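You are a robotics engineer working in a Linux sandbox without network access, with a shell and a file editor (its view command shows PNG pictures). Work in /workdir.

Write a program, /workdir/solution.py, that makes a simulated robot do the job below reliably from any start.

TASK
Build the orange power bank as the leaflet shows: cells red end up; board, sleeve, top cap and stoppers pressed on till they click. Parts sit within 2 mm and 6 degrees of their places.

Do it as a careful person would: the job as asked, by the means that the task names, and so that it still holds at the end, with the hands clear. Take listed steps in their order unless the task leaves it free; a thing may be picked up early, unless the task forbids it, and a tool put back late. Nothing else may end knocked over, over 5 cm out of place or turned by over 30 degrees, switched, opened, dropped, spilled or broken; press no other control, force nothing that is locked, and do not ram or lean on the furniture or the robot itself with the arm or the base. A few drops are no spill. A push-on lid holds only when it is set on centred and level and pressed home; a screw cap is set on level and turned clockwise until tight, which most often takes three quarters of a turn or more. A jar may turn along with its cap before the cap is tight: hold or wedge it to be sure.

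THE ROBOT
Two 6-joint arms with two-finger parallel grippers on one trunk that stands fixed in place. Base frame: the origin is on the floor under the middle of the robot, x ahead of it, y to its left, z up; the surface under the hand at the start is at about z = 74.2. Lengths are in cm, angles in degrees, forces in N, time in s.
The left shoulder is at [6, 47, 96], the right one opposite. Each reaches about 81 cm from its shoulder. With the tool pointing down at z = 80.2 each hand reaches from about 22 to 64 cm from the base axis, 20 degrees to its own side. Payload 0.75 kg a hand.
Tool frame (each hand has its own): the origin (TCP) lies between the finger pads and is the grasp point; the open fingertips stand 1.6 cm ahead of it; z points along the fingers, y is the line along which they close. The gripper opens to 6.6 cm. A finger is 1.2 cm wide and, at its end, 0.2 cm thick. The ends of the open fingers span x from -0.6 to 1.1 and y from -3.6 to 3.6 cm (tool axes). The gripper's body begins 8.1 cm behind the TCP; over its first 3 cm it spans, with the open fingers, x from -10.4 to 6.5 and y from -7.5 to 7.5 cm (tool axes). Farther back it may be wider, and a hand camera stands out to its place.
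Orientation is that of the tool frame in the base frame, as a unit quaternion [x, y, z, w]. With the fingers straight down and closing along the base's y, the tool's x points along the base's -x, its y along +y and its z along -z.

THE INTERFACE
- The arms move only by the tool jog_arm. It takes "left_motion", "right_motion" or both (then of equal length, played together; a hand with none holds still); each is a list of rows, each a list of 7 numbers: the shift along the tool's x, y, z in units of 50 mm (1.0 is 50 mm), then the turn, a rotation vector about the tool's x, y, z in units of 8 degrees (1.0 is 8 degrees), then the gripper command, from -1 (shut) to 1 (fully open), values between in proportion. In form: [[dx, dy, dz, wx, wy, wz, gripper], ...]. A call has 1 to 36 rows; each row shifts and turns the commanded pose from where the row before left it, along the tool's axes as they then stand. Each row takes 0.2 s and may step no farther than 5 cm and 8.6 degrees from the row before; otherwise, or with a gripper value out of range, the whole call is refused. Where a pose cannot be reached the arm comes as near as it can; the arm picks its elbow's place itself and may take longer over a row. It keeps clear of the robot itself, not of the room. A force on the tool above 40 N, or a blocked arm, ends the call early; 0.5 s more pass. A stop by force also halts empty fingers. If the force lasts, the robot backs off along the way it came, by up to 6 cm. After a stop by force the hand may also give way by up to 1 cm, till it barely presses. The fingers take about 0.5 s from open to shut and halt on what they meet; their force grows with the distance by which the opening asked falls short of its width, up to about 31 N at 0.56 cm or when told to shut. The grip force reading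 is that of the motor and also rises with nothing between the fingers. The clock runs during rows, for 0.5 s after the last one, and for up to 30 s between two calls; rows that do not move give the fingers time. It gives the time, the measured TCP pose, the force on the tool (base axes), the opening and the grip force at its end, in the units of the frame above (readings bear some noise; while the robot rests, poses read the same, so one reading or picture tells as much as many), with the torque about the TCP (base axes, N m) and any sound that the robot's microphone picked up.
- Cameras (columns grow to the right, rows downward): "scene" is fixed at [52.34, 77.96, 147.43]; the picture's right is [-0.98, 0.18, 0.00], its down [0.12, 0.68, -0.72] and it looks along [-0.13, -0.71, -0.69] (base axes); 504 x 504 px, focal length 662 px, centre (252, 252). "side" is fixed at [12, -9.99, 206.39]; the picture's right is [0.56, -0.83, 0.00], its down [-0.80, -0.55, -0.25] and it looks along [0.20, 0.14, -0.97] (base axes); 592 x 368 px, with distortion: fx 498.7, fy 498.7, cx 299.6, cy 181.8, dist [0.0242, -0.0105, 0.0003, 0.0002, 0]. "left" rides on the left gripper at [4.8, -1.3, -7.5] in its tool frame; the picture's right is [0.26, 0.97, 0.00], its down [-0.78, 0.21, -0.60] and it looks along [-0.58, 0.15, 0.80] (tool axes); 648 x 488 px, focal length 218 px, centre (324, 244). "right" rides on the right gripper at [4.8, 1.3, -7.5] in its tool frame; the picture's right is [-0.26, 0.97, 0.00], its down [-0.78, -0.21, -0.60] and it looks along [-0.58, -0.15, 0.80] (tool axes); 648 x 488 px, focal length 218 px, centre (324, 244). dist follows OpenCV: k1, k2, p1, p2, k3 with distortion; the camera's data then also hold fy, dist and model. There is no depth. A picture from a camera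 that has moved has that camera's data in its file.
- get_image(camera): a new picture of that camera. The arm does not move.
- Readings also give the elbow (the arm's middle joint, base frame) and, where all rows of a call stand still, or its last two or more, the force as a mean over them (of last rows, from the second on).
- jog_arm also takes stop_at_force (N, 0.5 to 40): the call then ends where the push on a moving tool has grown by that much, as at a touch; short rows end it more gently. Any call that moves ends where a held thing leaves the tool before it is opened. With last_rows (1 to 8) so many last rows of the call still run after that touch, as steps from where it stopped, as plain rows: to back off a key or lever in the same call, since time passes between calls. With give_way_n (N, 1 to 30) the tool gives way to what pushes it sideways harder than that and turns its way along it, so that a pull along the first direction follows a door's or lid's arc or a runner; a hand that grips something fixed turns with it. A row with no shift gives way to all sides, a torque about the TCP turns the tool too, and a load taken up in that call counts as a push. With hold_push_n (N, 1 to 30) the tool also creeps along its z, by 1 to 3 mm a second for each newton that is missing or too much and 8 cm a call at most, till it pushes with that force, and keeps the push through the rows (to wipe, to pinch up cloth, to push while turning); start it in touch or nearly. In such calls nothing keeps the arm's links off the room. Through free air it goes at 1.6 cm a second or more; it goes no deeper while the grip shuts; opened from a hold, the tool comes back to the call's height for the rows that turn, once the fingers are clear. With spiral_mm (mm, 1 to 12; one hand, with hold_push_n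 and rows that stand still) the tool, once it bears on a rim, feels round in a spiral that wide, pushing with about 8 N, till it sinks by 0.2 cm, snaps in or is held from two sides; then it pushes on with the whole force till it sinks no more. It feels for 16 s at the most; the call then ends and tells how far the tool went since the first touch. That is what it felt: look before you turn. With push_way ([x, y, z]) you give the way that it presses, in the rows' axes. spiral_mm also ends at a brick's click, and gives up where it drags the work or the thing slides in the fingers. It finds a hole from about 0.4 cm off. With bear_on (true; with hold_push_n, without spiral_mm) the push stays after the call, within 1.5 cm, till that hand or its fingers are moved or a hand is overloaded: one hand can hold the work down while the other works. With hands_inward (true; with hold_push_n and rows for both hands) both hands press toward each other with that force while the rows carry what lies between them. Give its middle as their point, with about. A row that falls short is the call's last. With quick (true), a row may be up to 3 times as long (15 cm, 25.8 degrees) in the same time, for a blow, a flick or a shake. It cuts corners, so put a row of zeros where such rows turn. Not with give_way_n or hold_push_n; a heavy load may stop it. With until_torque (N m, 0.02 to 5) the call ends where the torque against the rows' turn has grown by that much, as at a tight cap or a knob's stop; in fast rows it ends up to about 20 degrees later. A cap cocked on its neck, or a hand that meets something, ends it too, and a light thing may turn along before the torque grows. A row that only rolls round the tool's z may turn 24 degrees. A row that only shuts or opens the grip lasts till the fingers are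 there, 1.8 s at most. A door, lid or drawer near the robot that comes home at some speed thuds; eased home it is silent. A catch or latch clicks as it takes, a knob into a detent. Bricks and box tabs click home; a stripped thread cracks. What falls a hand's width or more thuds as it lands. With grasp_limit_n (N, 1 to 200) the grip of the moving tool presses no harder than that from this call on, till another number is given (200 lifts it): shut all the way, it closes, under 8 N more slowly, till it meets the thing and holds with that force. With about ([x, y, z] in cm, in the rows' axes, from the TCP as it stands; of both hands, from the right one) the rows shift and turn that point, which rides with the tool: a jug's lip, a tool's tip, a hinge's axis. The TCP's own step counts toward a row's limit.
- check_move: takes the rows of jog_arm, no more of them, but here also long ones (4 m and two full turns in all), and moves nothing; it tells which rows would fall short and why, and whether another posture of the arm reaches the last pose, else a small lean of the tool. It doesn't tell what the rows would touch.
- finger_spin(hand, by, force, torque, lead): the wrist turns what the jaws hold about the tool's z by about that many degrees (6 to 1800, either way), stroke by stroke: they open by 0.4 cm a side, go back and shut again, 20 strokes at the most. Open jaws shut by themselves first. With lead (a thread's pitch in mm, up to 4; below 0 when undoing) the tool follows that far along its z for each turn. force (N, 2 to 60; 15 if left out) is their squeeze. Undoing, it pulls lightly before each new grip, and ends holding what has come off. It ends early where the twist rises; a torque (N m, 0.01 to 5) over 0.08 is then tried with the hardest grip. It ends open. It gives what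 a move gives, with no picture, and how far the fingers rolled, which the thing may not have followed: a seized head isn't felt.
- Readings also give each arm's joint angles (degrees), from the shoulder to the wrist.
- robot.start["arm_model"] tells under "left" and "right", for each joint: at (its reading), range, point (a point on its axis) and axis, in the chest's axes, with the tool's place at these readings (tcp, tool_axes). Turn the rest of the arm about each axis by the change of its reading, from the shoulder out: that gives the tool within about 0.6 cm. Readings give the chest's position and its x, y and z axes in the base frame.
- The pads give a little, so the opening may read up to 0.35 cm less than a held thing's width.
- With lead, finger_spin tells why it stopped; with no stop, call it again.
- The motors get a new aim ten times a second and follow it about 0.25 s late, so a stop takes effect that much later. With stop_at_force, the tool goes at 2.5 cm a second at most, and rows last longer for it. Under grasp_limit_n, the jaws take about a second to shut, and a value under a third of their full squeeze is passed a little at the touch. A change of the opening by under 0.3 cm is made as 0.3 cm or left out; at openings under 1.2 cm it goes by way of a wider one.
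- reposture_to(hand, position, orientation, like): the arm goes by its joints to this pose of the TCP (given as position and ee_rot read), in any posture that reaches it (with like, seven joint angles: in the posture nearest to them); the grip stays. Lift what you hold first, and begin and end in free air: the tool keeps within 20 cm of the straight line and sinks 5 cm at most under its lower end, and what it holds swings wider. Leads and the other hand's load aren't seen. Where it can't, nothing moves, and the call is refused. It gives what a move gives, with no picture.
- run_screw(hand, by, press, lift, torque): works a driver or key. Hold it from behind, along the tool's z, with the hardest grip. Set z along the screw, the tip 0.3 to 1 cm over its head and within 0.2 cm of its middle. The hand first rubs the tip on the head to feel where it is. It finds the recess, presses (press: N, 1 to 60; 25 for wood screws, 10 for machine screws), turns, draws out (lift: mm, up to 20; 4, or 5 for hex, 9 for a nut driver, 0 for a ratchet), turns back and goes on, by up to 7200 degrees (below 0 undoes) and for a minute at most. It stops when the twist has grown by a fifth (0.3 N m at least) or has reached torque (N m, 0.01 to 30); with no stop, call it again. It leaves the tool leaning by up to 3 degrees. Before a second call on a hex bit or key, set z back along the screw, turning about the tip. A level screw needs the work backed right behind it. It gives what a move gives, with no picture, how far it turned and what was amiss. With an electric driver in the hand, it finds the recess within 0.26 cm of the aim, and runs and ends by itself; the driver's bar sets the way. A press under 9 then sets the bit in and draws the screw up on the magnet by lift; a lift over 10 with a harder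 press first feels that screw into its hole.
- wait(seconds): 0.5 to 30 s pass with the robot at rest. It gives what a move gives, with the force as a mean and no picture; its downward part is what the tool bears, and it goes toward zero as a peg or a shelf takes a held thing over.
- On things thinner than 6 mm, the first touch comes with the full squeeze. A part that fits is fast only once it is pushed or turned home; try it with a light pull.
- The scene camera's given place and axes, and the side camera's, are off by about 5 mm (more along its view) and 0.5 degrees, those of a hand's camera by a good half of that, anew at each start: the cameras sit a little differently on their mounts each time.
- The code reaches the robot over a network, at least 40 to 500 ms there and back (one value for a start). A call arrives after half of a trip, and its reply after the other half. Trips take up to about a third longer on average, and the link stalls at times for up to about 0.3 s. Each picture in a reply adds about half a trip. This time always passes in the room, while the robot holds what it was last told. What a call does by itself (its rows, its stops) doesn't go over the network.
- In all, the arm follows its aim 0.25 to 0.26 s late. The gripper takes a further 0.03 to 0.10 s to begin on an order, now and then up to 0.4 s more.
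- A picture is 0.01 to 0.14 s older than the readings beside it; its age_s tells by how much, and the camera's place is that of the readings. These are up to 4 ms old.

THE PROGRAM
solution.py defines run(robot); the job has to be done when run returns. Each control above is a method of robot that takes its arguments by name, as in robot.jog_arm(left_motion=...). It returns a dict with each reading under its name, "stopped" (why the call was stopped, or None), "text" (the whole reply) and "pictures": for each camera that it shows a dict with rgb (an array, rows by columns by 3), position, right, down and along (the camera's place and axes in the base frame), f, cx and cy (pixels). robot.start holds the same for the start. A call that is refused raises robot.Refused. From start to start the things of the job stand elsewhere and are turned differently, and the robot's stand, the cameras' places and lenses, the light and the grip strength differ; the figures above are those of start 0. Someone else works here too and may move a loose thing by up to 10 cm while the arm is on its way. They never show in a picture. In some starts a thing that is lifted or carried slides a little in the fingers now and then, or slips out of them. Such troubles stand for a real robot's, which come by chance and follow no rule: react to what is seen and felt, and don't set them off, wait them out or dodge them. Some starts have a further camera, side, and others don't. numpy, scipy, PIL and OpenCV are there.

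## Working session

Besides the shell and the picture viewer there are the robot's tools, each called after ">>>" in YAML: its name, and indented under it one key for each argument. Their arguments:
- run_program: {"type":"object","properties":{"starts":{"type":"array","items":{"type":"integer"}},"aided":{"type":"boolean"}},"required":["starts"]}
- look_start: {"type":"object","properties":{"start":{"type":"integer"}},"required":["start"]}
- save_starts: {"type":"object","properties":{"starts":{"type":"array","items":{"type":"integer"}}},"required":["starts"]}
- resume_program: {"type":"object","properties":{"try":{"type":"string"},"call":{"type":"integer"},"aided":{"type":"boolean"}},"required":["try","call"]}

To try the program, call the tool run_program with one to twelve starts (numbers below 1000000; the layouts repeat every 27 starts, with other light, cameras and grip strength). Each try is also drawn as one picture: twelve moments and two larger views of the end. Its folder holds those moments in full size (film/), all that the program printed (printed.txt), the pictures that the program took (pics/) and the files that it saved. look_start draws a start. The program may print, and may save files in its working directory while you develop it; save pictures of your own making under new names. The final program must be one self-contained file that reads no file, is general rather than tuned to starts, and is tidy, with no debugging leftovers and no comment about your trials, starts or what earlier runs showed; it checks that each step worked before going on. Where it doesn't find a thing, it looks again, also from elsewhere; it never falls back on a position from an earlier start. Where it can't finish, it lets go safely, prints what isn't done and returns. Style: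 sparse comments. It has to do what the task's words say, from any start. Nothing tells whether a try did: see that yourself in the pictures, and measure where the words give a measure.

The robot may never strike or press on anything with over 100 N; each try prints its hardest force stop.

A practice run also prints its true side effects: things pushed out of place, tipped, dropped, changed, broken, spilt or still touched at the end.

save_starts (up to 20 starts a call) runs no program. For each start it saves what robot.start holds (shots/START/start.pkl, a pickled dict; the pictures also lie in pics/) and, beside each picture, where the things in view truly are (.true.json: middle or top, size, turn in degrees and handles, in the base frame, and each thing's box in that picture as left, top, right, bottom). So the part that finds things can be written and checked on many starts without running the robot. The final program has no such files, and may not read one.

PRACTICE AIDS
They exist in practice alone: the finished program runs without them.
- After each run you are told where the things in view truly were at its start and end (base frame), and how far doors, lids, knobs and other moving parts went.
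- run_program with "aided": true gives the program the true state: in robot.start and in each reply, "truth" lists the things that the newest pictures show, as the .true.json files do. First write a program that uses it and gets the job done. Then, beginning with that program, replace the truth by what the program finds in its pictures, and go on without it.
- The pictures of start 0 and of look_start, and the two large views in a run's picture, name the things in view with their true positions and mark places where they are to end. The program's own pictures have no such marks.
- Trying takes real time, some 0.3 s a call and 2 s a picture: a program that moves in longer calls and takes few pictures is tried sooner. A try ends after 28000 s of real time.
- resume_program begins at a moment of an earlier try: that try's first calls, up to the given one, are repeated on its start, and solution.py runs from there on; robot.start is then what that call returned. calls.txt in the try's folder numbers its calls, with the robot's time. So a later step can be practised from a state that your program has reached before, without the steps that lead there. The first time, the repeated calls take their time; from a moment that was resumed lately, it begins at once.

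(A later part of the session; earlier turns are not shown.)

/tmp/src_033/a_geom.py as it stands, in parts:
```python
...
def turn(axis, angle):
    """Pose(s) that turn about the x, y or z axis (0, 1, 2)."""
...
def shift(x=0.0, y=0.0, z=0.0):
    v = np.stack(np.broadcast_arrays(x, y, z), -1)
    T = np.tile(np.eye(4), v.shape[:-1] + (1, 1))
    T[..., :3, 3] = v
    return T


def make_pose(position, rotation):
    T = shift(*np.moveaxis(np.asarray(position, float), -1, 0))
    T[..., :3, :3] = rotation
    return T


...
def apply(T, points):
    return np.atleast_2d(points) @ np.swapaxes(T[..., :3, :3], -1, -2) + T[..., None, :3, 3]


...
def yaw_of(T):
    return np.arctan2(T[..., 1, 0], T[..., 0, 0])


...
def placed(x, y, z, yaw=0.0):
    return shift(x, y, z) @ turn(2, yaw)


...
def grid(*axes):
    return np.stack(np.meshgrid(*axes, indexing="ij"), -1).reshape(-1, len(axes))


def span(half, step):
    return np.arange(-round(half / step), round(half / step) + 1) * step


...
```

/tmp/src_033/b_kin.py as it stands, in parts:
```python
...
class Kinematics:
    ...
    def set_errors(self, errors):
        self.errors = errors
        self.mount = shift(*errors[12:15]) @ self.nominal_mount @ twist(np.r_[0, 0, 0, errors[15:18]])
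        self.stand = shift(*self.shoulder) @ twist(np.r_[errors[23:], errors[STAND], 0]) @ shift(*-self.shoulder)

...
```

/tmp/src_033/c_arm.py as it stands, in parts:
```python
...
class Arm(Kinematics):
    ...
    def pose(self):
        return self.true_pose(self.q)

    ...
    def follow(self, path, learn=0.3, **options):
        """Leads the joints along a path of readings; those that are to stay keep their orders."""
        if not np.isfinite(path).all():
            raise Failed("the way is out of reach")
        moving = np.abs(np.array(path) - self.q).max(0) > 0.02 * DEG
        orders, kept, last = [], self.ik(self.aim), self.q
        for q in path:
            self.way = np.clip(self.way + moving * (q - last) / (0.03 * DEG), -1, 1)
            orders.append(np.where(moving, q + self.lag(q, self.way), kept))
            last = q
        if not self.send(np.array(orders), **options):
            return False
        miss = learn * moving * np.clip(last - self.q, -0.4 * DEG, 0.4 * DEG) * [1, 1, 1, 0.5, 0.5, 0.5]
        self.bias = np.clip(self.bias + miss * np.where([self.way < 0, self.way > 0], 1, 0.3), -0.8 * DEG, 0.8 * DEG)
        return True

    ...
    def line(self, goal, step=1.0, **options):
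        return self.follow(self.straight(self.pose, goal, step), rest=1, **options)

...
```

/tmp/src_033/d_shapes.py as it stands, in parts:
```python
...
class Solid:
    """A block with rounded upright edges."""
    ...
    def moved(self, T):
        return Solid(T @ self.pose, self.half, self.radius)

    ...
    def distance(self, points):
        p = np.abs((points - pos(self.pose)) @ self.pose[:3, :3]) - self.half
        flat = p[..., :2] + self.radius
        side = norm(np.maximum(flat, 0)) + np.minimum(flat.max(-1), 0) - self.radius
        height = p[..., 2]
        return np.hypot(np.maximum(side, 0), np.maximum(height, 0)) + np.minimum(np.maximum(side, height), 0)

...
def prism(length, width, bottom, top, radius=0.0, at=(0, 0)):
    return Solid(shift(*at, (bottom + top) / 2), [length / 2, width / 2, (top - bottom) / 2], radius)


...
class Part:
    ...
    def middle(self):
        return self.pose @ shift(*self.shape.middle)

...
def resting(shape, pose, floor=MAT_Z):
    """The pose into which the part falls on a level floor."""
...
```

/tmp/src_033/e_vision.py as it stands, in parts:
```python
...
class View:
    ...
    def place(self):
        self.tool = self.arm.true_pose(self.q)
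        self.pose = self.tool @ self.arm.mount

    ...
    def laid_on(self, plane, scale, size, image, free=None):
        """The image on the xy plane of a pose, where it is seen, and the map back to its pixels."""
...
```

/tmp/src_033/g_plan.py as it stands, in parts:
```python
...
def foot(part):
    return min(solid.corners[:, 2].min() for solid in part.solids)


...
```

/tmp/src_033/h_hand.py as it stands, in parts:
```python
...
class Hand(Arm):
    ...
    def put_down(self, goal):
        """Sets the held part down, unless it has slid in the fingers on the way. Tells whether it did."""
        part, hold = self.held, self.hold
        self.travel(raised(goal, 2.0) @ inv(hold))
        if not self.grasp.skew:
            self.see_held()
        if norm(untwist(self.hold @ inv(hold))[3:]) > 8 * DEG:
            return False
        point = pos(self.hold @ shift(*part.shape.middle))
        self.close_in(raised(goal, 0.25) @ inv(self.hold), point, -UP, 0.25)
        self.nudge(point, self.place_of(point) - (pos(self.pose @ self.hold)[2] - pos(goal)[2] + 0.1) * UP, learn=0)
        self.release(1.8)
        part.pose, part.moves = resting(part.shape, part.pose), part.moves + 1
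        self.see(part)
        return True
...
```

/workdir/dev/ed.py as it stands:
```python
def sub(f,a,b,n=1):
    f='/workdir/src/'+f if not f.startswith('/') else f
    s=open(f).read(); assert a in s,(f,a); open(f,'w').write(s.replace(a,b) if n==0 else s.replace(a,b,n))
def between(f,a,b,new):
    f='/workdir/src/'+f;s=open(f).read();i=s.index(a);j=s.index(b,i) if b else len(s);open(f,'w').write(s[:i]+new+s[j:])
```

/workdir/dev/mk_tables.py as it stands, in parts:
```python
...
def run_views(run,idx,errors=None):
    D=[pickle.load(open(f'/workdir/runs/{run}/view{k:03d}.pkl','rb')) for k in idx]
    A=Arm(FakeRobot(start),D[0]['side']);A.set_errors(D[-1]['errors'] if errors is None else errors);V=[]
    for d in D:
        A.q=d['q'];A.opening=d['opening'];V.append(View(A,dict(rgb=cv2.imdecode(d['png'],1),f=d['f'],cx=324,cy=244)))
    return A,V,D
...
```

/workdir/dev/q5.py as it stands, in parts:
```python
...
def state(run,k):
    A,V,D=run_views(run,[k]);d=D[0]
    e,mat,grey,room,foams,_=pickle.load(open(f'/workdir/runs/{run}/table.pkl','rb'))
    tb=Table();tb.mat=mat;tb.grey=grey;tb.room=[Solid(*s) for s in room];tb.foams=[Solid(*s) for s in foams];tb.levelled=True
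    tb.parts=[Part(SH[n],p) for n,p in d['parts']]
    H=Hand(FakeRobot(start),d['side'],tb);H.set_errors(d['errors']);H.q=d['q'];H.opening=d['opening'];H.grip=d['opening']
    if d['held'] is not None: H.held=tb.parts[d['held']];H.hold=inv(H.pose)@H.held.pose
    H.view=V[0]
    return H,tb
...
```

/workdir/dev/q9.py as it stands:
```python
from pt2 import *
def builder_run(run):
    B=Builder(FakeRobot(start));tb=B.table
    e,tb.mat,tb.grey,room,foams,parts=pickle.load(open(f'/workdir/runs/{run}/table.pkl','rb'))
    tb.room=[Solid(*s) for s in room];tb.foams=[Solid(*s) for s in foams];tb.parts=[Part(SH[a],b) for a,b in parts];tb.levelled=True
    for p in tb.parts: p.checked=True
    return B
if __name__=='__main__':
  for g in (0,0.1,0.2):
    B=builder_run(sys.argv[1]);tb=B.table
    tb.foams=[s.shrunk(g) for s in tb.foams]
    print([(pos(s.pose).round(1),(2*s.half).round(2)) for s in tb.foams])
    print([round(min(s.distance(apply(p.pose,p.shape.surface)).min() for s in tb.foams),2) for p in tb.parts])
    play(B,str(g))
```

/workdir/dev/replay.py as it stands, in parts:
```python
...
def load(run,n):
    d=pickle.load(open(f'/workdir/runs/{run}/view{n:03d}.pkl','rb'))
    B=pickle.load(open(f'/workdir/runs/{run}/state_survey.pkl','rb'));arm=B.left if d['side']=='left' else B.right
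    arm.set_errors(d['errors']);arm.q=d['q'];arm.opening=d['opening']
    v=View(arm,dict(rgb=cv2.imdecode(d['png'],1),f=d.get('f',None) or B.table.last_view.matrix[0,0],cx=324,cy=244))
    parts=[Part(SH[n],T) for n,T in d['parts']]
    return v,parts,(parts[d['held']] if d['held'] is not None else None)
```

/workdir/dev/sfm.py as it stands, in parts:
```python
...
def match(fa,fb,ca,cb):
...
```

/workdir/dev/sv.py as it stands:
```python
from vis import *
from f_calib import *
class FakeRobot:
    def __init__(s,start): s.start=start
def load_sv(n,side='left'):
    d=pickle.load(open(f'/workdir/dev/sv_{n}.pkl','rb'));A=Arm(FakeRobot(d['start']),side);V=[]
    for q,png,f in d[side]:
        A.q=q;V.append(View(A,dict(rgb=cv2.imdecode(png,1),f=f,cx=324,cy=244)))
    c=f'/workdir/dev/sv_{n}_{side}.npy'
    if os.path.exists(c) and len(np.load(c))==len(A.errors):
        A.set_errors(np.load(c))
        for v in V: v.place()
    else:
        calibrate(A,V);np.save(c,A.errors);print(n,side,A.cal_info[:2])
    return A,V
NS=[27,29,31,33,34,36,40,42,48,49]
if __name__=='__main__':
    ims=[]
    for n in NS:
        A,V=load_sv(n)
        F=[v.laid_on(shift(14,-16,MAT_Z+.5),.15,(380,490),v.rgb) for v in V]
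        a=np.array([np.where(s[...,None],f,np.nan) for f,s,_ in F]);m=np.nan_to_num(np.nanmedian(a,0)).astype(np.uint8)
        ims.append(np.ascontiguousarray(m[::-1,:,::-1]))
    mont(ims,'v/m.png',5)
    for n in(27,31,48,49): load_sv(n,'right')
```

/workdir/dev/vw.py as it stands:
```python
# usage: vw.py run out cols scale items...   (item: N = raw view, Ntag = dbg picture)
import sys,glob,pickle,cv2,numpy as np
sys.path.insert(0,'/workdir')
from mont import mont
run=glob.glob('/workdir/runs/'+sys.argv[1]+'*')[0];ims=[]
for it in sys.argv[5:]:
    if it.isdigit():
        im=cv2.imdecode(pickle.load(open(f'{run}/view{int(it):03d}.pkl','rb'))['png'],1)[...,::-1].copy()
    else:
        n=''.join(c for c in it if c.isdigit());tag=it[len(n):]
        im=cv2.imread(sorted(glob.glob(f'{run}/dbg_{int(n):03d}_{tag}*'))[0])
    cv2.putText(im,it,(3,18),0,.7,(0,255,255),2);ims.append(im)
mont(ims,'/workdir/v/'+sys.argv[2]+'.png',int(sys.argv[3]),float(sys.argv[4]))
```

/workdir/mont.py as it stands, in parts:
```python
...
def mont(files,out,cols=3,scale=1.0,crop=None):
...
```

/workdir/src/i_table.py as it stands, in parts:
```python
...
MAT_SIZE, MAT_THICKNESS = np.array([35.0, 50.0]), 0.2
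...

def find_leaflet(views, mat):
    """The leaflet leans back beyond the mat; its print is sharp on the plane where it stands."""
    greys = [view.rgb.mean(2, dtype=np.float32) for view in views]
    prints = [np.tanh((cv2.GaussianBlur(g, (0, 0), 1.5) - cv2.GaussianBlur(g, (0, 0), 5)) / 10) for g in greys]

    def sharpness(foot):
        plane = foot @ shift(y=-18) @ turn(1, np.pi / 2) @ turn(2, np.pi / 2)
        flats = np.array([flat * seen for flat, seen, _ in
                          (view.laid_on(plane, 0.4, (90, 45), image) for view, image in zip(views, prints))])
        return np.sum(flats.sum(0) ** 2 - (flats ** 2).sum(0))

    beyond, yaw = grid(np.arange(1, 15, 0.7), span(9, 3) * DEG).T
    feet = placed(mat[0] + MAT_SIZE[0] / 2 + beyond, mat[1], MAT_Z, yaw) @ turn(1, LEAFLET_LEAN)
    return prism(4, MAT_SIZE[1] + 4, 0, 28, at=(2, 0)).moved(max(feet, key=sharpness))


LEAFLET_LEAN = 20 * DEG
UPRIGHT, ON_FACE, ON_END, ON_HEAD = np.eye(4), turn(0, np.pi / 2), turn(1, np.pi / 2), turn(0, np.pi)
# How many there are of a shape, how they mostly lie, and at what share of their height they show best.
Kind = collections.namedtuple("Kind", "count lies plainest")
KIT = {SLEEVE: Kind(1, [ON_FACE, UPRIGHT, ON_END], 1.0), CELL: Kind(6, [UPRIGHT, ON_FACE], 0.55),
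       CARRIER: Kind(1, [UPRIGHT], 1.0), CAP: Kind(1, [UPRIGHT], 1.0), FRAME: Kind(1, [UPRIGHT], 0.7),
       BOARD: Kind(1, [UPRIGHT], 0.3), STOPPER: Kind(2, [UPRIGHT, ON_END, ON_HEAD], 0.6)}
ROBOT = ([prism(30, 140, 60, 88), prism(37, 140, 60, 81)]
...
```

View /workdir/v/a.png

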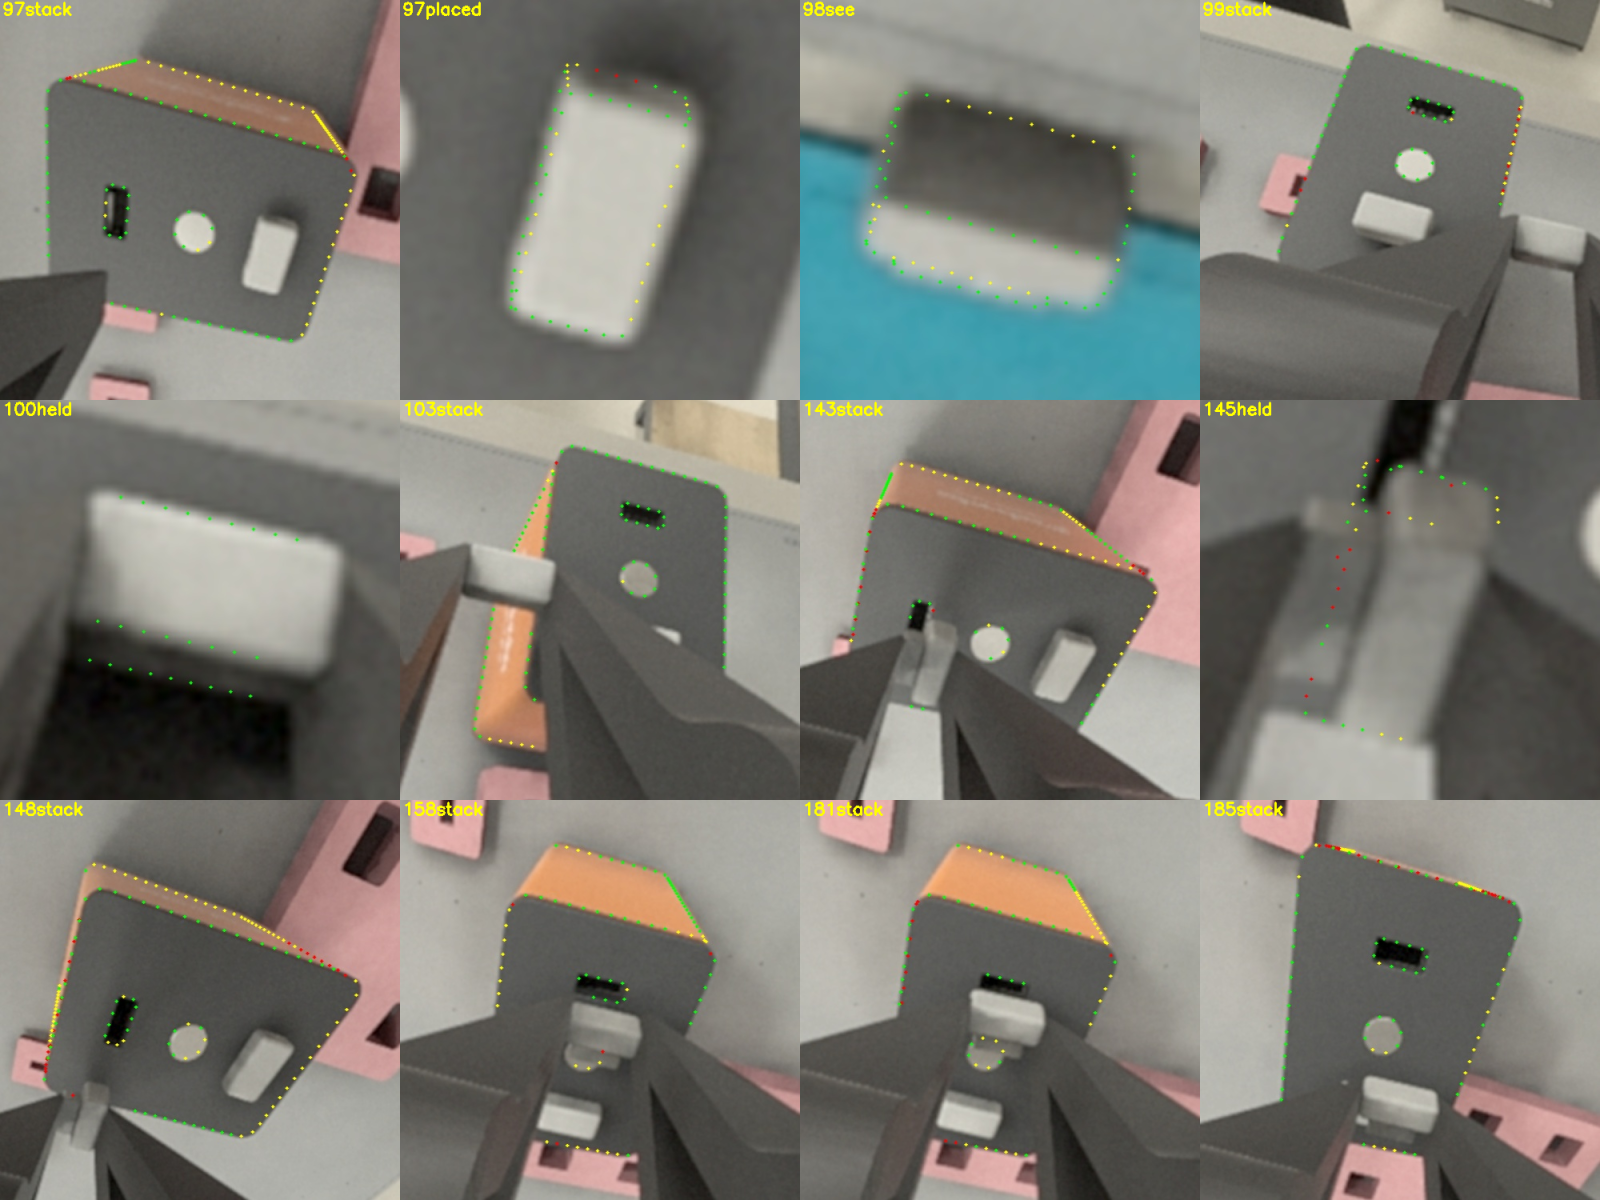

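```bash
cd /workdir && grep -nE "stopper" runs/033_start147/log.txt | grep -vE "inspect1" | head -14 | cut -c1-150; sed -n '/at call 750/,/== stopper 2 2.4/p' runs/033_start147/log.txt | cut -c1-150; ls runs/033_start147/dbg_0[12]* | tr '\n' ' '; python dev/vw.py 033_start147 a 4 0.62 19 20 21 22 98 112 127 141
```

```text
22:     hint stopper [37.95 -2.52 74.78] [0. 0. 1.] 0.72 192
23:     hint stopper [44.97  2.09 74.79] [ 0. -0.  1.] 0.81 147
24:     hint stopper [44.96  2.07 74.75] [0. 0. 1.] 0.70 268
29:     hint stopper [38.43 -3.79 74.47] [-1. -0. -0.] 0.77 275
249:== stopper 1 3.7 [44.96  2.07 74.15] lean 6 1.8 0.0
250:  see stopper #91 [ 0.   -0.   -0.01] [-0.  -0.5  0.2] 0.87 60
253:  held stopper #92 [0.03 0.02 0.  ] [ 0.1 -0.4  0.1] 0.70 36
258:  held stopper #93 [-0.04 -0.    0.05] [-0.1  6.   0.1] 0.96 27
264:  placed stopper #96 [ 0.06 -0.06  0.25] [ 0.7 -1.8 -1.7] 0.86 167
273:  placed stopper #97 [ 0.02 -0.02  0.  ] [-0.  -0.  -1.2] 0.72 54
275:== stopper 2 17.0 [38.44 -4.39 74.47] lean 54 1.8 2.0
276:  see stopper #98 [ 0.01 -0.07  0.  ] [ 0.  -0.  -1.9] 0.77 65
279:  held stopper #99 [ 0.01 -0.    0.01] [0.2 0.4 0.3] 0.98 32
284:  held stopper #100 [ 0.06 -0.    0.08] [-0.   0.3 -0.1] 0.94 25
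   at call 750
  held stopper #134 [-0.01 -0.    0.04] [-0.   3.1  0.1] 0.72 26
     there? stack [39.3  29.24 74.2 ] 0.72 796
  put (array([44.54, 15.2 , 74.67]), array([-0.94,  0.  ,  0.34]))
  held stopper #139 [ 0.09  0.02 -0.08] [-3.2 11.7 -0.2] 0.85 27
  put (array([44.  , 15.05, 74.2 ]), array([0., 0., 1.]))
  held stopper #140 [-0.02 -0.01  0.08] [ 0.3 -0.5  0.1] 0.65 17
  see stopper #141 [ 0.91  0.52 -0.  ] [-0.1 -0.   0.9] 0.75 54
== stopper 2 2.4 [44.8  15.57 74.2 ] lean 0 1.0 0.0
runs/033_start147/dbg_018_inspect139745506765456.jpg runs/033_start147/dbg_018_inspect139745509994576.jpg runs/033_start147/dbg_018_inspect139745509995152.jpg runs/033_start147/dbg_018_inspect139745785507600.jpg runs/033_start147/dbg_022_inspect139745506794448.jpg runs/033_start147/dbg_022_inspect139745506882288.jpg runs/033_start147/dbg_022_inspect139745509435456.jpg runs/033_start147/dbg_022_inspect139745871887440.jpg runs/033_start147/dbg_023_see.jpg runs/033_start147/dbg_024_held.jpg runs/033_start147/dbg_025_held.jpg runs/033_start147/dbg_026_see.jpg runs/033_start147/dbg_027_see.jpg runs/033_start147/dbg_028_held.jpg runs/033_start147/dbg_029_held.jpg runs/033_start147/dbg_029_stack.jpg 
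```

View /workdir/v/a.png

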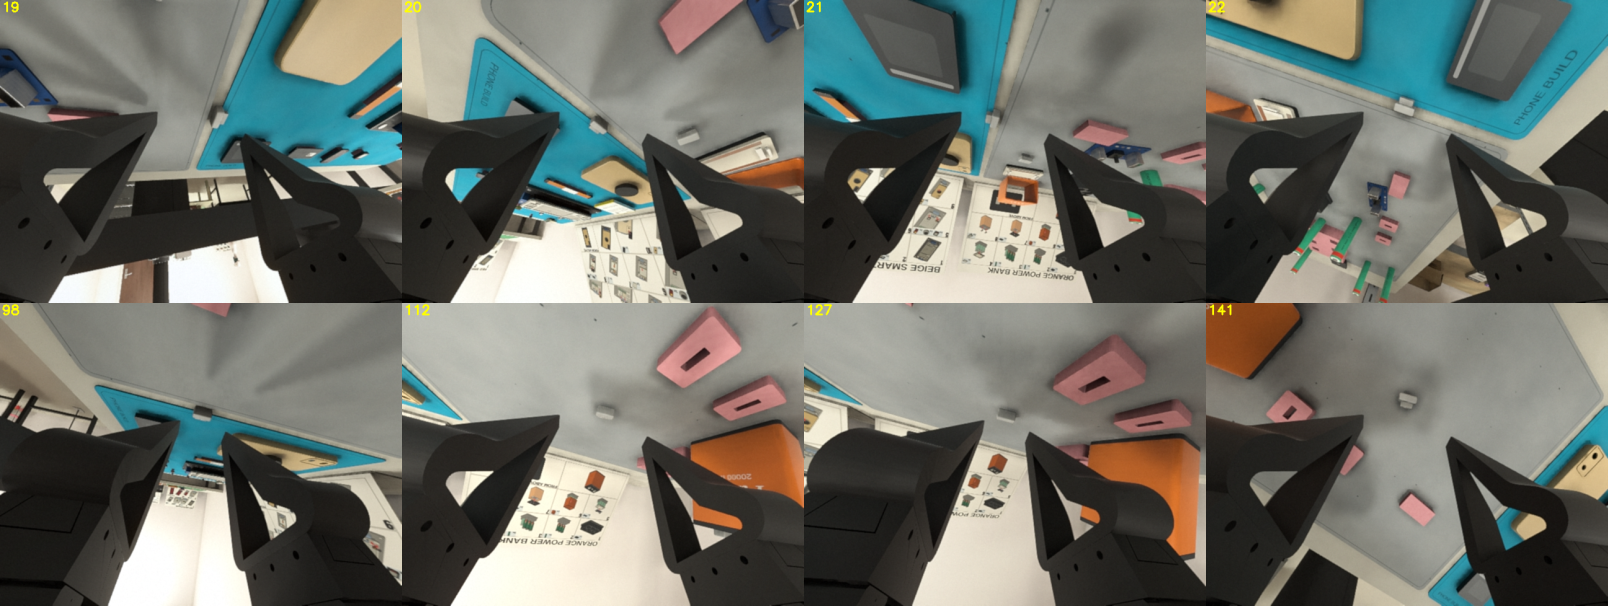

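```bash
cd /workdir && cat > dev/st1.py <<'E'
import re,glob,sys,collections
import numpy as np
D=collections.defaultdict(list)
for f in sorted(sum((glob.glob(f'/workdir/runs/{p}*/log.txt') for p in sys.argv[1:]),[])):
    cur=None;run=f.split('/')[-2][-3:]
    for l in open(f):
        m=re.match(r'== (cell|contact frame|board|sleeve|top cap|stopper)( \d)? .*lean (\d+)',l)
        if m: cur=[run,m[3],[]];D[m[1]].append(cur)
        elif l.startswith('== restage'): cur=None
        elif cur:
            v=lambda: [float(x) for x in re.findall(r'-?\d+\.\d*',l)]
            if l.startswith('  enter'): cur[2].append('e%.2f'%v()[2])
            elif l.startswith('  seen'): cur[2].append('s%.2f'%v()[2])
            elif l.startswith('  pushed'): cur[2].append('P%.2f'%v()[0])
            elif 'heard' in l: cur[2].append('*'+''.join(w[0] for w in re.findall('snap|pop|thud',l)))
            elif l.startswith('!!'): cur[2].append('!!');cur=None
for k in ('contact frame','board','sleeve','top cap','stopper'):
    print('==',k);print(' | '.join(f"{r}/{l} "+' '.join(e) for r,l,e in D[k] if r not in('146','147') or k!='stopper').replace('0.','.'))
E
python dev/st1.py 030 031 033
```

```text
== contact frame
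109/18 !! | 109/18 e.12 s.10 | 129/6 !! | 129/0 e.14 s.09 | 135/6 *t !! | 135/0 e.16 s.15 | 136/18 e.08 s.08 | 138/6 e.11 s.07 | 139/6 e.42 e.30 s.17 | 140/6 e.14 s.07 | 141/6 e.11 s.12 | 142/0 e.13 s.09 | 143/6 e.08 s.05 | 144/0 e.07 s.06 | 145/6 e.17 s.14 | 146/0 e.17 s.15 | 147/18 e.13 s.13 | 148/6 e.13 s.09 | 149/0 e.03 s.02
== board
109/6 !! | 109/6 e.20 s.15 *s | 129/6 !! | 129/6 e.21 s.16 *s | 135/0 e.33 s.20 *s | 136/6 e.21 s.11 *s | 138/0 e.26 s.15 *s | 139/6 e.30 s.19 *s | 140/0 e.35 s.19 *s | 141/18 e.32 s.25 *s | 142/0 e.29 s.14 *s | 143/0 e.31 s.15 *s | 144/0 e.26 s.14 *s | 145/0 e.29 s.19 *s | 146/0 e.32 s.26 *s | 147/0 e.31 s.20 *s | 148/6 e.29 s.22 *s | 149/0 e.24 s.12 *s
== sleeve
109/0 e.11 s.29 *s | 129/0 !! | 129/0 e.00 s.21 *s | 135/0 e.02 s.25 *s | 138/6 e-.04 s.21 *s | 139/0 e.29 s.31 *s | 140/0 e-.05 s.25 *s | 141/0 e-.07 s.23 *s | 142/0 e-.07 s.24 *s | 143/6 !! | 143/6 e-.17 s.21 *s P.16 | 144/0 e-.08 s1.54 P.69 *s P.22 !! | 145/0 e-.26 s.29 *s | 146/6 e.04 s.26 *s | 147/0 e-.01 s.27 *s | 148/0 e.11 s.27 *s | 149/0 e.06 s.18 *s
== top cap
109/0 e.19 s.16 *s | 129/0 *t !! | 135/0 e.61 e.59 e.32 s.25 *s P.23 | 138/0 e.24 s.15 *s P.16 | 139/0 e.30 s.17 *s | 140/0 e.25 s.17 *s P.22 | 141/0 e.25 s.18 *s | 142/0 e.24 s.16 *s P.21 | 143/0 e.21 *s s.12 | 145/0 e.26 s.20 *s | 146/0 e.62 e.62 e.57 e.32 s.25 *s | 147/0 e.42 e.40 e.39 e.39 e.38 s.35 *s P.32 | 148/0 e.25 s.16 *s | 149/0 e.15 s.11 *s
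== stopper
109/12 !! | 109/0 e.06 s.04 *s | 135/6 !! | 135/6 e.19 s.20 *s | 135/12 e.24 *s s.17 | 138/0 e.03 s.08 *s | 138/12 e.09 s.15 P.26 *s P.17 | 139/6 !! | 139/0 !! | 139/6 !! | 139/0 e.63 e.53 e.63 e.63 e.64 !! | 139/0 !! | 140/6 e.17 s.21 *s P.21 | 140/0 e.23 s.12 *s | 141/0 e.10 s.13 *s | 141/6 e.17 s.05 *s P.34 | 142/6 e.14 s.16 *s P.21 | 142/36 !! | 142/0 !! | 142/0 !! | 142/0 e.37 s.34 | 142/0 e.39 e.34 s.23 P.68 P.67 | 142/0 e.18 s.20 P.21 P.69 | 142/0 e.25 s.21 P.69 P.66 | 142/0 e.20 s.25 P.70 P.67 | 142/0 e.21 s.25 P.71 P.71 | 142/0 e.24 s.25 P.71 P.71 | 142/0 e.31 s.23 P.74 P.70 | 142/0 e.19 s.28 | 143/6 e.16 s.17 *s P.15 | 143/36 !! | 143/42 e.55 e.55 e.57 e.58 e.50 !! | 143/0 e.30 s.31 *tt P-.57 *t !! | 145/0 e.18 s.24 *s P.26 | 145/6 e.19 s.06 *s *p *s P.38 | 148/0 e.34 *s s.18 | 148/12 e.26 s.28 *s | 149/0 e.16 s.22 *s | 149/12 e.13 s.07 *s P.12
```

```bash
cd /workdir/dev && cat pt2.py | head -50; cat > q14.py <<'E'
from q9 import *
B=builder_run('033_start144');tb=B.table
print(tb.mat,[(pos(s.pose).round(1),(2*s.half).round(2),round(yaw_of(s.pose)/DEG)) for s in tb.foams+tb.room[4:]])
cap=tb.of(CAP)[0];print(cap.pose)
print([round(s.distance(apply(cap.pose,CAP.surface)).min(),2) for s in tb.foams+tb.room])
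E
python q14.py; cd ..; ls runs/033_start144/view* | tail -1; python dev/vw.py 033_start144 a 4 0.62 108 109 110 111
```

```text
# offline planner on surveyed tables
from sv import *
from j_task import *
import j_task
j_task.note=lambda *a:0
start=pickle.load(open('/workdir/dev/sv_27.pkl','rb'))['start']
SH={s.name:s for s in KIT}
def builder(n):
    B=Builder(FakeRobot(start));tb=B.table
    e,tb.mat,tb.grey,room,foams,parts=pickle.load(open(f'/workdir/dev/tab_{n}.pkl','rb'))
    tb.room=[Solid(*s) for s in room];tb.foams=[Solid(*s) for s in foams];tb.parts=[Part(SH[a],b) for a,b in parts];tb.levelled=True
    for p in tb.parts: p.checked=True
    return B
def play(B,tag,steps=STEPS):
    tb=B.table;log=[];t0=time.time()
    def restage(part,hand,plan):
        log.append('%s:%s%.0f/l%.0f/s%.0f%s'%(part.shape.name[:3],hand.side[0].upper(),plan.cost,np.arccos(-(part.pose@plan.grasp.pose)[2,2])/DEG,plan.grasp.skew/DEG,'' if plan.goal[2,2]>.7 else '~'));part.dead_ends.append(part.pose);part.pose=plan.goal;part.moves+=1
    def install(step,part,plan):
        log.append('%s%.0f/%.0f'%(step.shape.name[:2],plan.cost,np.arccos(-plan.grasp.pose[2,2])/DEG));part.pose=tb.stack@seats_of(step)[plan.goal];B.sunk=B.left.snapped=True
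    B.restage,B.install=restage,install
    try:
        for step in steps:
            for _ in range(6):
                if B.advance(step): break
            else: raise Failed('loop '+step.name)
            if step.shape is CARRIER: log.append('[%.0f]'%norm((pos(tb.stack)-B.left.shoulder)[:2]))
    except Failed as e: log.append('FAILED '+str(e))
    print(tag,'%.0fs'%(time.time()-t0),' '.join(log),flush=True)
if __name__=='__main__':
  for n in list(map(int,sys.argv[1:])):
    for flip in (0,1):
        B=builder(n)
        if flip:
            L=[p for p in B.table.parts if p.pose[2,2]<.5]
            if not L: continue
            for p in L: p.pose=p.middle@turn(0 if p.shape is STOPPER else 1,np.pi)@shift(*-p.shape.middle) if p.shape is not STOPPER else nudged(p.pose,pos(p.middle),np.r_[0,0,0,0,0,np.pi])
        play(B,f'{n} {flip}')
[39.95 18.05] [(array([43.2, 29.4, 75.1]), array([15.85, 11.05,  1.85]), 90), (array([30.4, 17.1, 74.6]), array([3.4, 3.7, 0.8]), 90), (array([30.5, 11. , 74.6]), array([3.55, 3.85, 0.8 ]), 90), (array([31. ,  0.9, 74.6]), array([4.6 , 2.65, 0.8 ]), 90), (array([67.9, 18.4, 86.7]), array([ 4., 54., 28.]), 3), (array([ 65.1, -32.4,  86.7]), array([ 4., 45., 28.]), 0), (array([  2. ,  79. , 119.2]), array([60., 40., 90.]), 0)]
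[[-0.15 -0.99  0.03 58.31]
 [ 0.99 -0.15  0.01 40.79]
 [-0.    0.03  1.   74.16]
 [ 0.    0.    0.    1.  ]]
[np.float64(7.39), np.float64(30.21), np.float64(34.05), np.float64(41.49), np.float64(40.36), np.float64(36.86), np.float64(39.95), np.float64(88.4), np.float64(-0.76), np.float64(46.86), np.float64(27.87)]
runs/033_start144/view131.pkl
```

View /workdir/runs/033_start144/film.png

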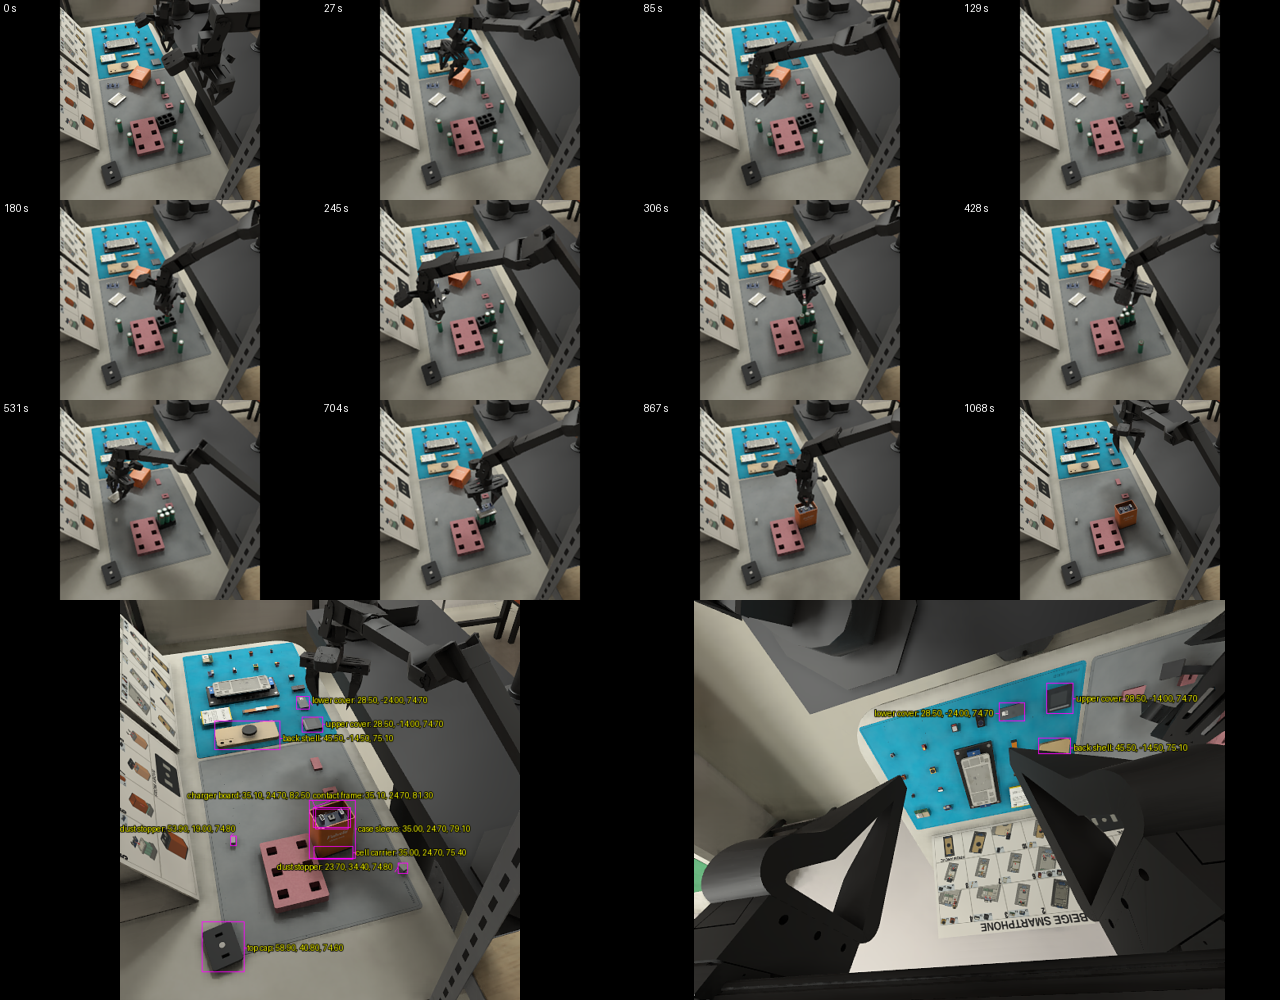

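```bash
cd /workdir && python - <<'E'
import glob,json,collections
D={}
for f in glob.glob('shots/*/pics/*.true.json')+glob.glob('runs/*/pics/*.true.json'):
    try: J=json.load(open(f))
    except Exception: continue
    T=J if isinstance(J,list) else J.get('things',J)
    import re
    n=int(re.search(r'(?:shots/|start)(\d+)',f)[1])
    for t in T:
        if isinstance(t,dict) and 'leaflet' in t.get('name',''):
            D.setdefault(n%27,{})[json.dumps({k:v for k,v in t.items() if k in('middle','size','turn','turned','top')})]=1
for k in sorted(D): print(k,list(D[k])[:3])
E
ls dev/tab_*.pkl | wc -l; ls dev/sv_* | head -40 | tr '\n' ' '; cat dev/sv.py | head -40
```

```text
13 ['{"size": [42.0, 19.3, 26.5]}']
16 ['{"size": [42.0, 19.3, 26.5]}']
13
dev/sv_27.pkl dev/sv_27_left.npy dev/sv_29.pkl dev/sv_29_left.npy dev/sv_31.pkl dev/sv_31_left.npy dev/sv_33.pkl dev/sv_33_left.npy dev/sv_34.pkl dev/sv_34_left.npy dev/sv_36.pkl dev/sv_36_left.npy dev/sv_40.pkl dev/sv_40_left.npy dev/sv_42.pkl dev/sv_42_left.npy dev/sv_48.pkl dev/sv_48_left.npy dev/sv_49.pkl dev/sv_49_left.npy from vis import *
from f_calib import *
class FakeRobot:
    def __init__(s,start): s.start=start
def load_sv(n,side='left'):
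    d=pickle.load(open(f'/workdir/dev/sv_{n}.pkl','rb'));A=Arm(FakeRobot(d['start']),side);V=[]
    for q,png,f in d[side]:
        A.q=q;V.append(View(A,dict(rgb=cv2.imdecode(png,1),f=f,cx=324,cy=244)))
    c=f'/workdir/dev/sv_{n}_{side}.npy'
    if os.path.exists(c) and len(np.load(c))==len(A.errors):
        A.set_errors(np.load(c))
        for v in V: v.place()
    else:
        calibrate(A,V);np.save(c,A.errors);print(n,side,A.cal_info[:2])
    return A,V
NS=[27,29,31,33,34,36,40,42,48,49]
if __name__=='__main__':
    ims=[]
    for n in NS:
        A,V=load_sv(n)
        F=[v.laid_on(shift(14,-16,MAT_Z+.5),.15,(380,490),v.rgb) for v in V]
        a=np.array([np.where(s[...,None],f,np.nan) for f,s,_ in F]);m=np.nan_to_num(np.nanmedian(a,0)).astype(np.uint8)
        ims.append(np.ascontiguousarray(m[::-1,:,::-1]))
    mont(ims,'v/m.png',5)
    for n in(27,31,48,49): load_sv(n,'right')
```

```bash
cd /workdir && grep -l leaflet shots/*/pics/*.true.json | head -3; f=$(grep -l leaflet shots/*/pics/*.true.json | head -1); python -c "
import json,sys
J=json.load(open('$f'));T=J if isinstance(J,list) else J.get('things',J)
print([t for t in T if 'leaflet' in t['name']])"; cd dev; cat > q15.py <<'E'
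# rectified leaflet for each recent run
from q5 import *
import glob
from mont import mont
from j_task import *
ims=[]
for run in sys.argv[1:]:
    e,mat,grey,room,foams,parts=pickle.load(open(f'/workdir/runs/{run}/table.pkl','rb'))
    L=Solid(*room[4]);foot=L.pose@shift(-2,0,-14)
    V=[state(run,k)[1] for k in range(1,15)]
    plane=foot@shift(y=-35)@turn(1,np.pi/2)@turn(2,np.pi/2)
    plane=foot@shift(0,40,-3)@make_pose([0,0,0],np.array([[0,0,-1],[-1,0,0],[0,1,0.]]))
    F=[v.laid_on(plane,.2,(400,170),v.rgb) for v in V]
    a=np.array([np.where(s[...,None],f,np.nan) for f,s,_ in F]);m=np.nan_to_num(np.nanmedian(a,0)).astype(np.uint8)
    m=np.ascontiguousarray(m[::-1,:,::-1])
    for y in range(-30,31,10): cv2.line(m,(200-y*5,160),(200-y*5,170),(0,0,255))
    cv2.putText(m,run[-3:]+' %.1f %.1f'%(pos(foot)[0]-mat[0]-17.5,yaw_of(foot)/DEG),(3,14),0,.5,(0,255,255),1);ims.append(m)
mont(ims,'/workdir/v/a.png',4,1)
E
cat q5.py | head -20
```

```text
shots/13/pics/000_left.true.json
shots/13/pics/000_right.true.json
shots/13/pics/000_scene.true.json
[{'name': 'leaflet', 'centre': [72.3, 29.3, 87.3], 'size': [42.0, 19.3, 26.5], 'yaw': -95.0, 'tilt': 0, 'foot_top_z': [74.0, 100.5], 'box': [119, 227, 417, 469]}]
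from mk_tables import *
run='028_start122'
SH={s.name:s for s in KIT}
def state(run,k):
    A,V,D=run_views(run,[k]);d=D[0]
    e,mat,grey,room,foams,_=pickle.load(open(f'/workdir/runs/{run}/table.pkl','rb'))
    tb=Table();tb.mat=mat;tb.grey=grey;tb.room=[Solid(*s) for s in room];tb.foams=[Solid(*s) for s in foams];tb.levelled=True
    tb.parts=[Part(SH[n],p) for n,p in d['parts']]
    H=Hand(FakeRobot(start),d['side'],tb);H.set_errors(d['errors']);H.q=d['q'];H.opening=d['opening'];H.grip=d['opening']
    if d['held'] is not None: H.held=tb.parts[d['held']];H.hold=inv(H.pose)@H.held.pose
    H.view=V[0]
    return H,tb
if __name__=='__main__':
  for a,b in ((96,97),(98,99),(100,101),(102,103)):
    H,tb=state(run,a);H2,_=state(run,b)
    ways=[(MAT_Z,1.9)] if H.held else [(MAT_Z+6.5,1.2)]
    for floor,room in ways+[(MAT_Z,1.2)]:
        path=route(H,H2.pose,H.clouds(),tb.solids(H.held),floor,2.2 if H.held else 4,room)
        if path is not None: break
    P=H.true_pose(path);st=solids_of([p for p in tb.parts if p.shape in (FRAME,BOARD)])
```

```bash
cd /workdir && python - <<'E'
import glob,json,re
D={}
for f in glob.glob('shots/*/pics/*.true.json')+glob.glob('start0/pics/*.true.json'):
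    J=json.load(open(f));T=J if isinstance(J,list) else J.get('things',J)
    for t in T:
        if 'leaflet' in t['name']: D[f.split('/')[1]]=t
print(D)
E
cd dev; python q15.py $(cd ../runs; ls -d 031* 033* 030_start1{18,22,29}) 2>&1 | tail -3
```

```text
{'13': {'name': 'leaflet', 'centre': [72.3, 29.3, 87.3], 'size': [42.0, 19.3, 26.5], 'yaw': -95.0, 'tilt': 0, 'foot_top_z': [74.0, 100.5], 'box': [119, 227, 417, 469]}, '16': {'name': 'leaflet', 'centre': [73.2, 21.9, 87.3], 'size': [42.0, 19.3, 26.5], 'yaw': -89.0, 'tilt': 0, 'foot_top_z': [74.0, 100.5], 'box': [93, 224, 363, 421]}}
    F=[v.laid_on(plane,.2,(400,170),v.rgb) for v in V]
       ^^^^^^^^^
AttributeError: 'Table' object has no attribute 'laid_on'
```

View /workdir/v/a.png

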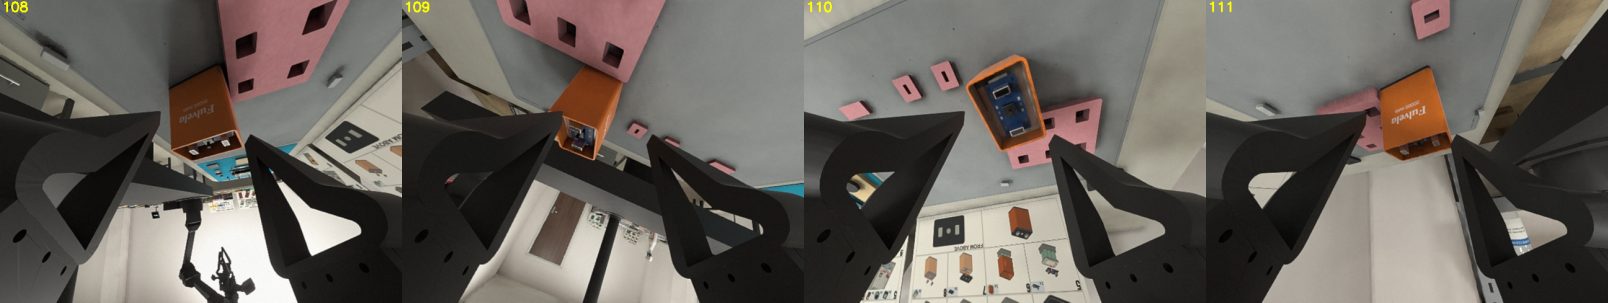

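```bash
cd /workdir/dev; sed -i 's/V=\[state(run,k)\[1\] for k in range(1,15)\]/A,V,D=run_views(run,list(range(1,15)));A.set_errors(e);[v.place() for v in V]/' q15.py; python q15.py $(cd ../runs; ls -d 031* 033* 030_start1{18,22,29}) 2>&1 | tail -3
```

```text
/workdir/dev/q15.py:14: RuntimeWarning: All-NaN slice encountered
  a=np.array([np.where(s[...,None],f,np.nan) for f,s,_ in F]);m=np.nan_to_num(np.nanmedian(a,0)).astype(np.uint8)
```

View /workdir/v/a.png

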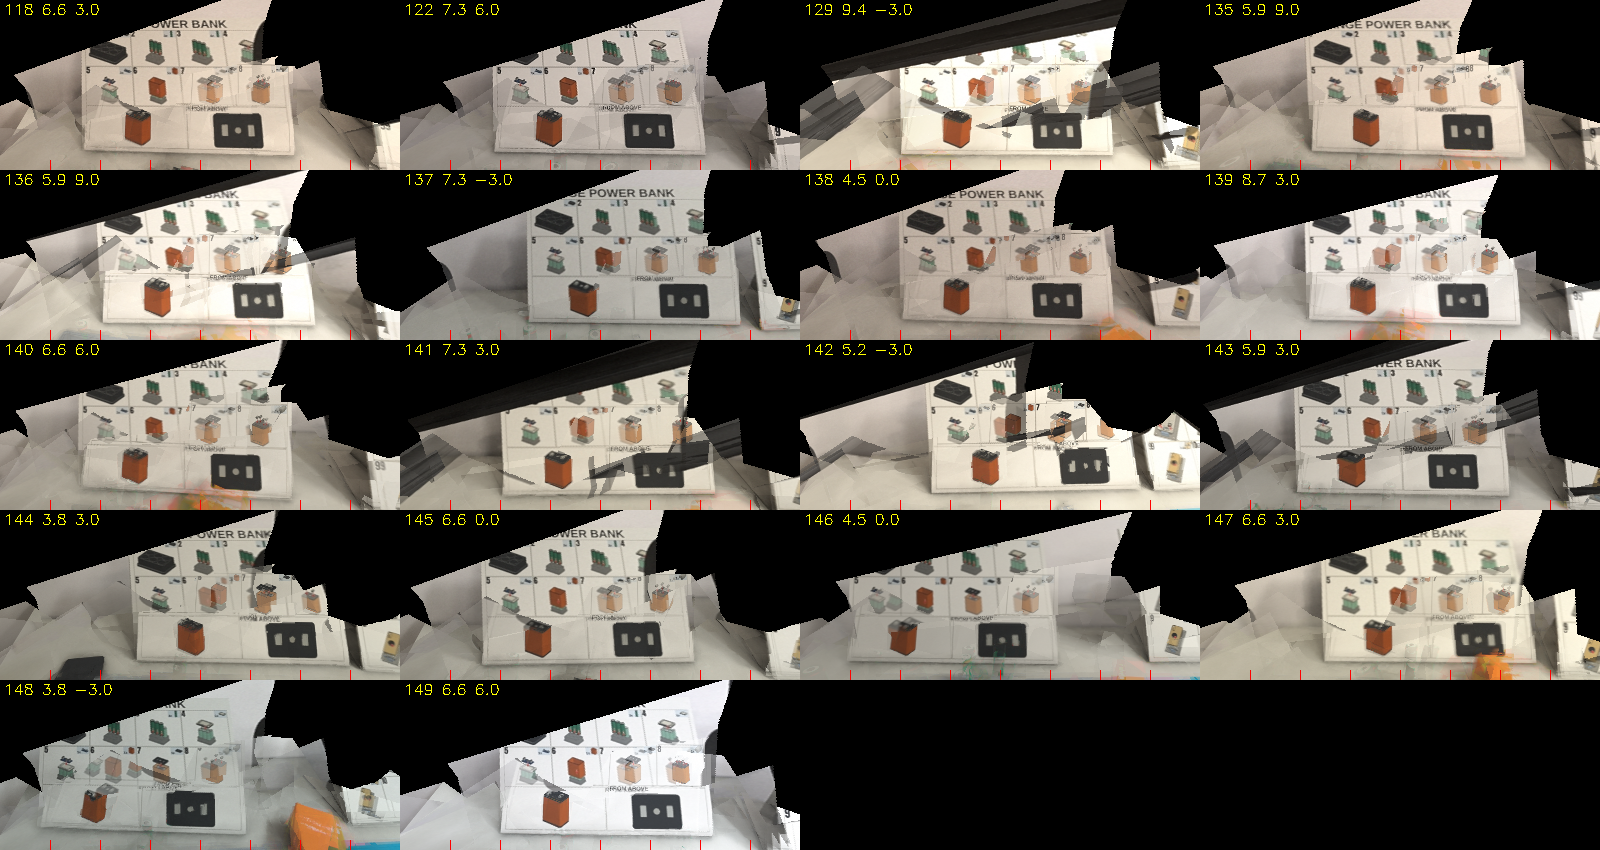

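```bash
cd /workdir && python - <<'E'
import sys; sys.path.insert(0,'dev')
from ed import *
between('i_table.py','def find_leaflet(views, mat):','LEAFLET_LEAN = 20 * DEG','''def find_leaflet(views, mat):
    """The leaflet leans back beyond the mat. Its print is sharp on that plane, and darkest 10 cm right of its middle."""
    greys = [view.rgb.mean(2, dtype=np.float32) for view in views]
    prints = [np.tanh((cv2.GaussianBlur(g, (0, 0), 1.5) - cv2.GaussianBlur(g, (0, 0), 5)) / 10) for g in greys]

    def flattened(images, corner, size):
        plane = corner @ turn(1, np.pi / 2) @ turn(2, np.pi / 2)
        return np.array([flat * seen for flat, seen, _ in
                         (view.laid_on(plane, 0.4, size, image) for view, image in zip(views, images))])

    def sharpness(base):
        flats = flattened(prints, base @ shift(y=-18), (90, 45))
        return np.sum(flats.sum(0) ** 2 - (flats ** 2).sum(0))

    beyond, yaw = grid(np.arange(1, 15, 0.7), span(9, 3) * DEG).T
    base = max(placed(mat[0] + MAT_SIZE[0] / 2 + beyond, mat[1], MAT_Z, yaw) @ turn(1, LEAFLET_LEAN), key=sharpness)
    strips = flattened(greys, base @ shift(0, -30, 2.5), (100, 13))
    light = (strips.sum(0) + 20) / ((strips > 0).sum(0) + 0.1)
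    darkest = -30 + 0.4 * (11 + np.convolve(light.mean(0), np.ones(23), "valid").argmin())
    return prism(4, 45, 0, 28, at=(2, darkest + 10)).moved(base)


''')
sub('c_arm.py',"-0.8 * DEG, 0.8 * DEG)","-2.5 * DEG, 2.5 * DEG)")
sub('h_hand.py',"part.pose, part.moves = resting(part.shape, part.pose), part.moves + 1\n","part.pose, part.moves, part.checked = resting(part.shape, part.pose), part.moves + 1, False\n")
E
cat dev/ed.py; cd dev; cat > q16.py <<'E'
from q5 import *
from j_task import *
for run in sys.argv[1:]:
    e,mat,grey,room,foams,parts=pickle.load(open(f'/workdir/runs/{run}/table.pkl','rb'))
    A,V,D=run_views(run,list(range(1,15)));A.set_errors(e);[v.place() for v in V]
    L=find_leaflet(V,mat);O=Solid(*room[4]);c=pos(inv(O.pose)@L.pose)[1]
    print(run[-3:],'centre px %.0f'%(200-5*c),end=' | ')
E
python q16.py $(cd ../runs; ls -d 031* 033* 030_start1{18,22,29})
```

```text
def sub(f,a,b,n=1):
    f='/workdir/src/'+f if not f.startswith('/') else f
    s=open(f).read(); assert a in s,(f,a); open(f,'w').write(s.replace(a,b) if n==0 else s.replace(a,b,n))
def between(f,a,b,new):
    f='/workdir/src/'+f;s=open(f).read();i=s.index(a);j=s.index(b,i) if b else len(s);open(f,'w').write(s[:i]+new+s[j:])
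118 centre px 188 | 122 centre px 198 | 129 centre px 204 | 135 centre px 216 | 136 centre px 208 | 137 centre px 234 | 138 centre px 208 | 139 centre px 214 | 140 centre px 186 | 141 centre px 208 | 142 centre px 234 | 143 centre px 202 | 144 centre px 242 | 145 centre px 186 | 146 centre px 152 | 147 centre px 230 | 148 centre px 142 | 149 centre px 206 | 
```

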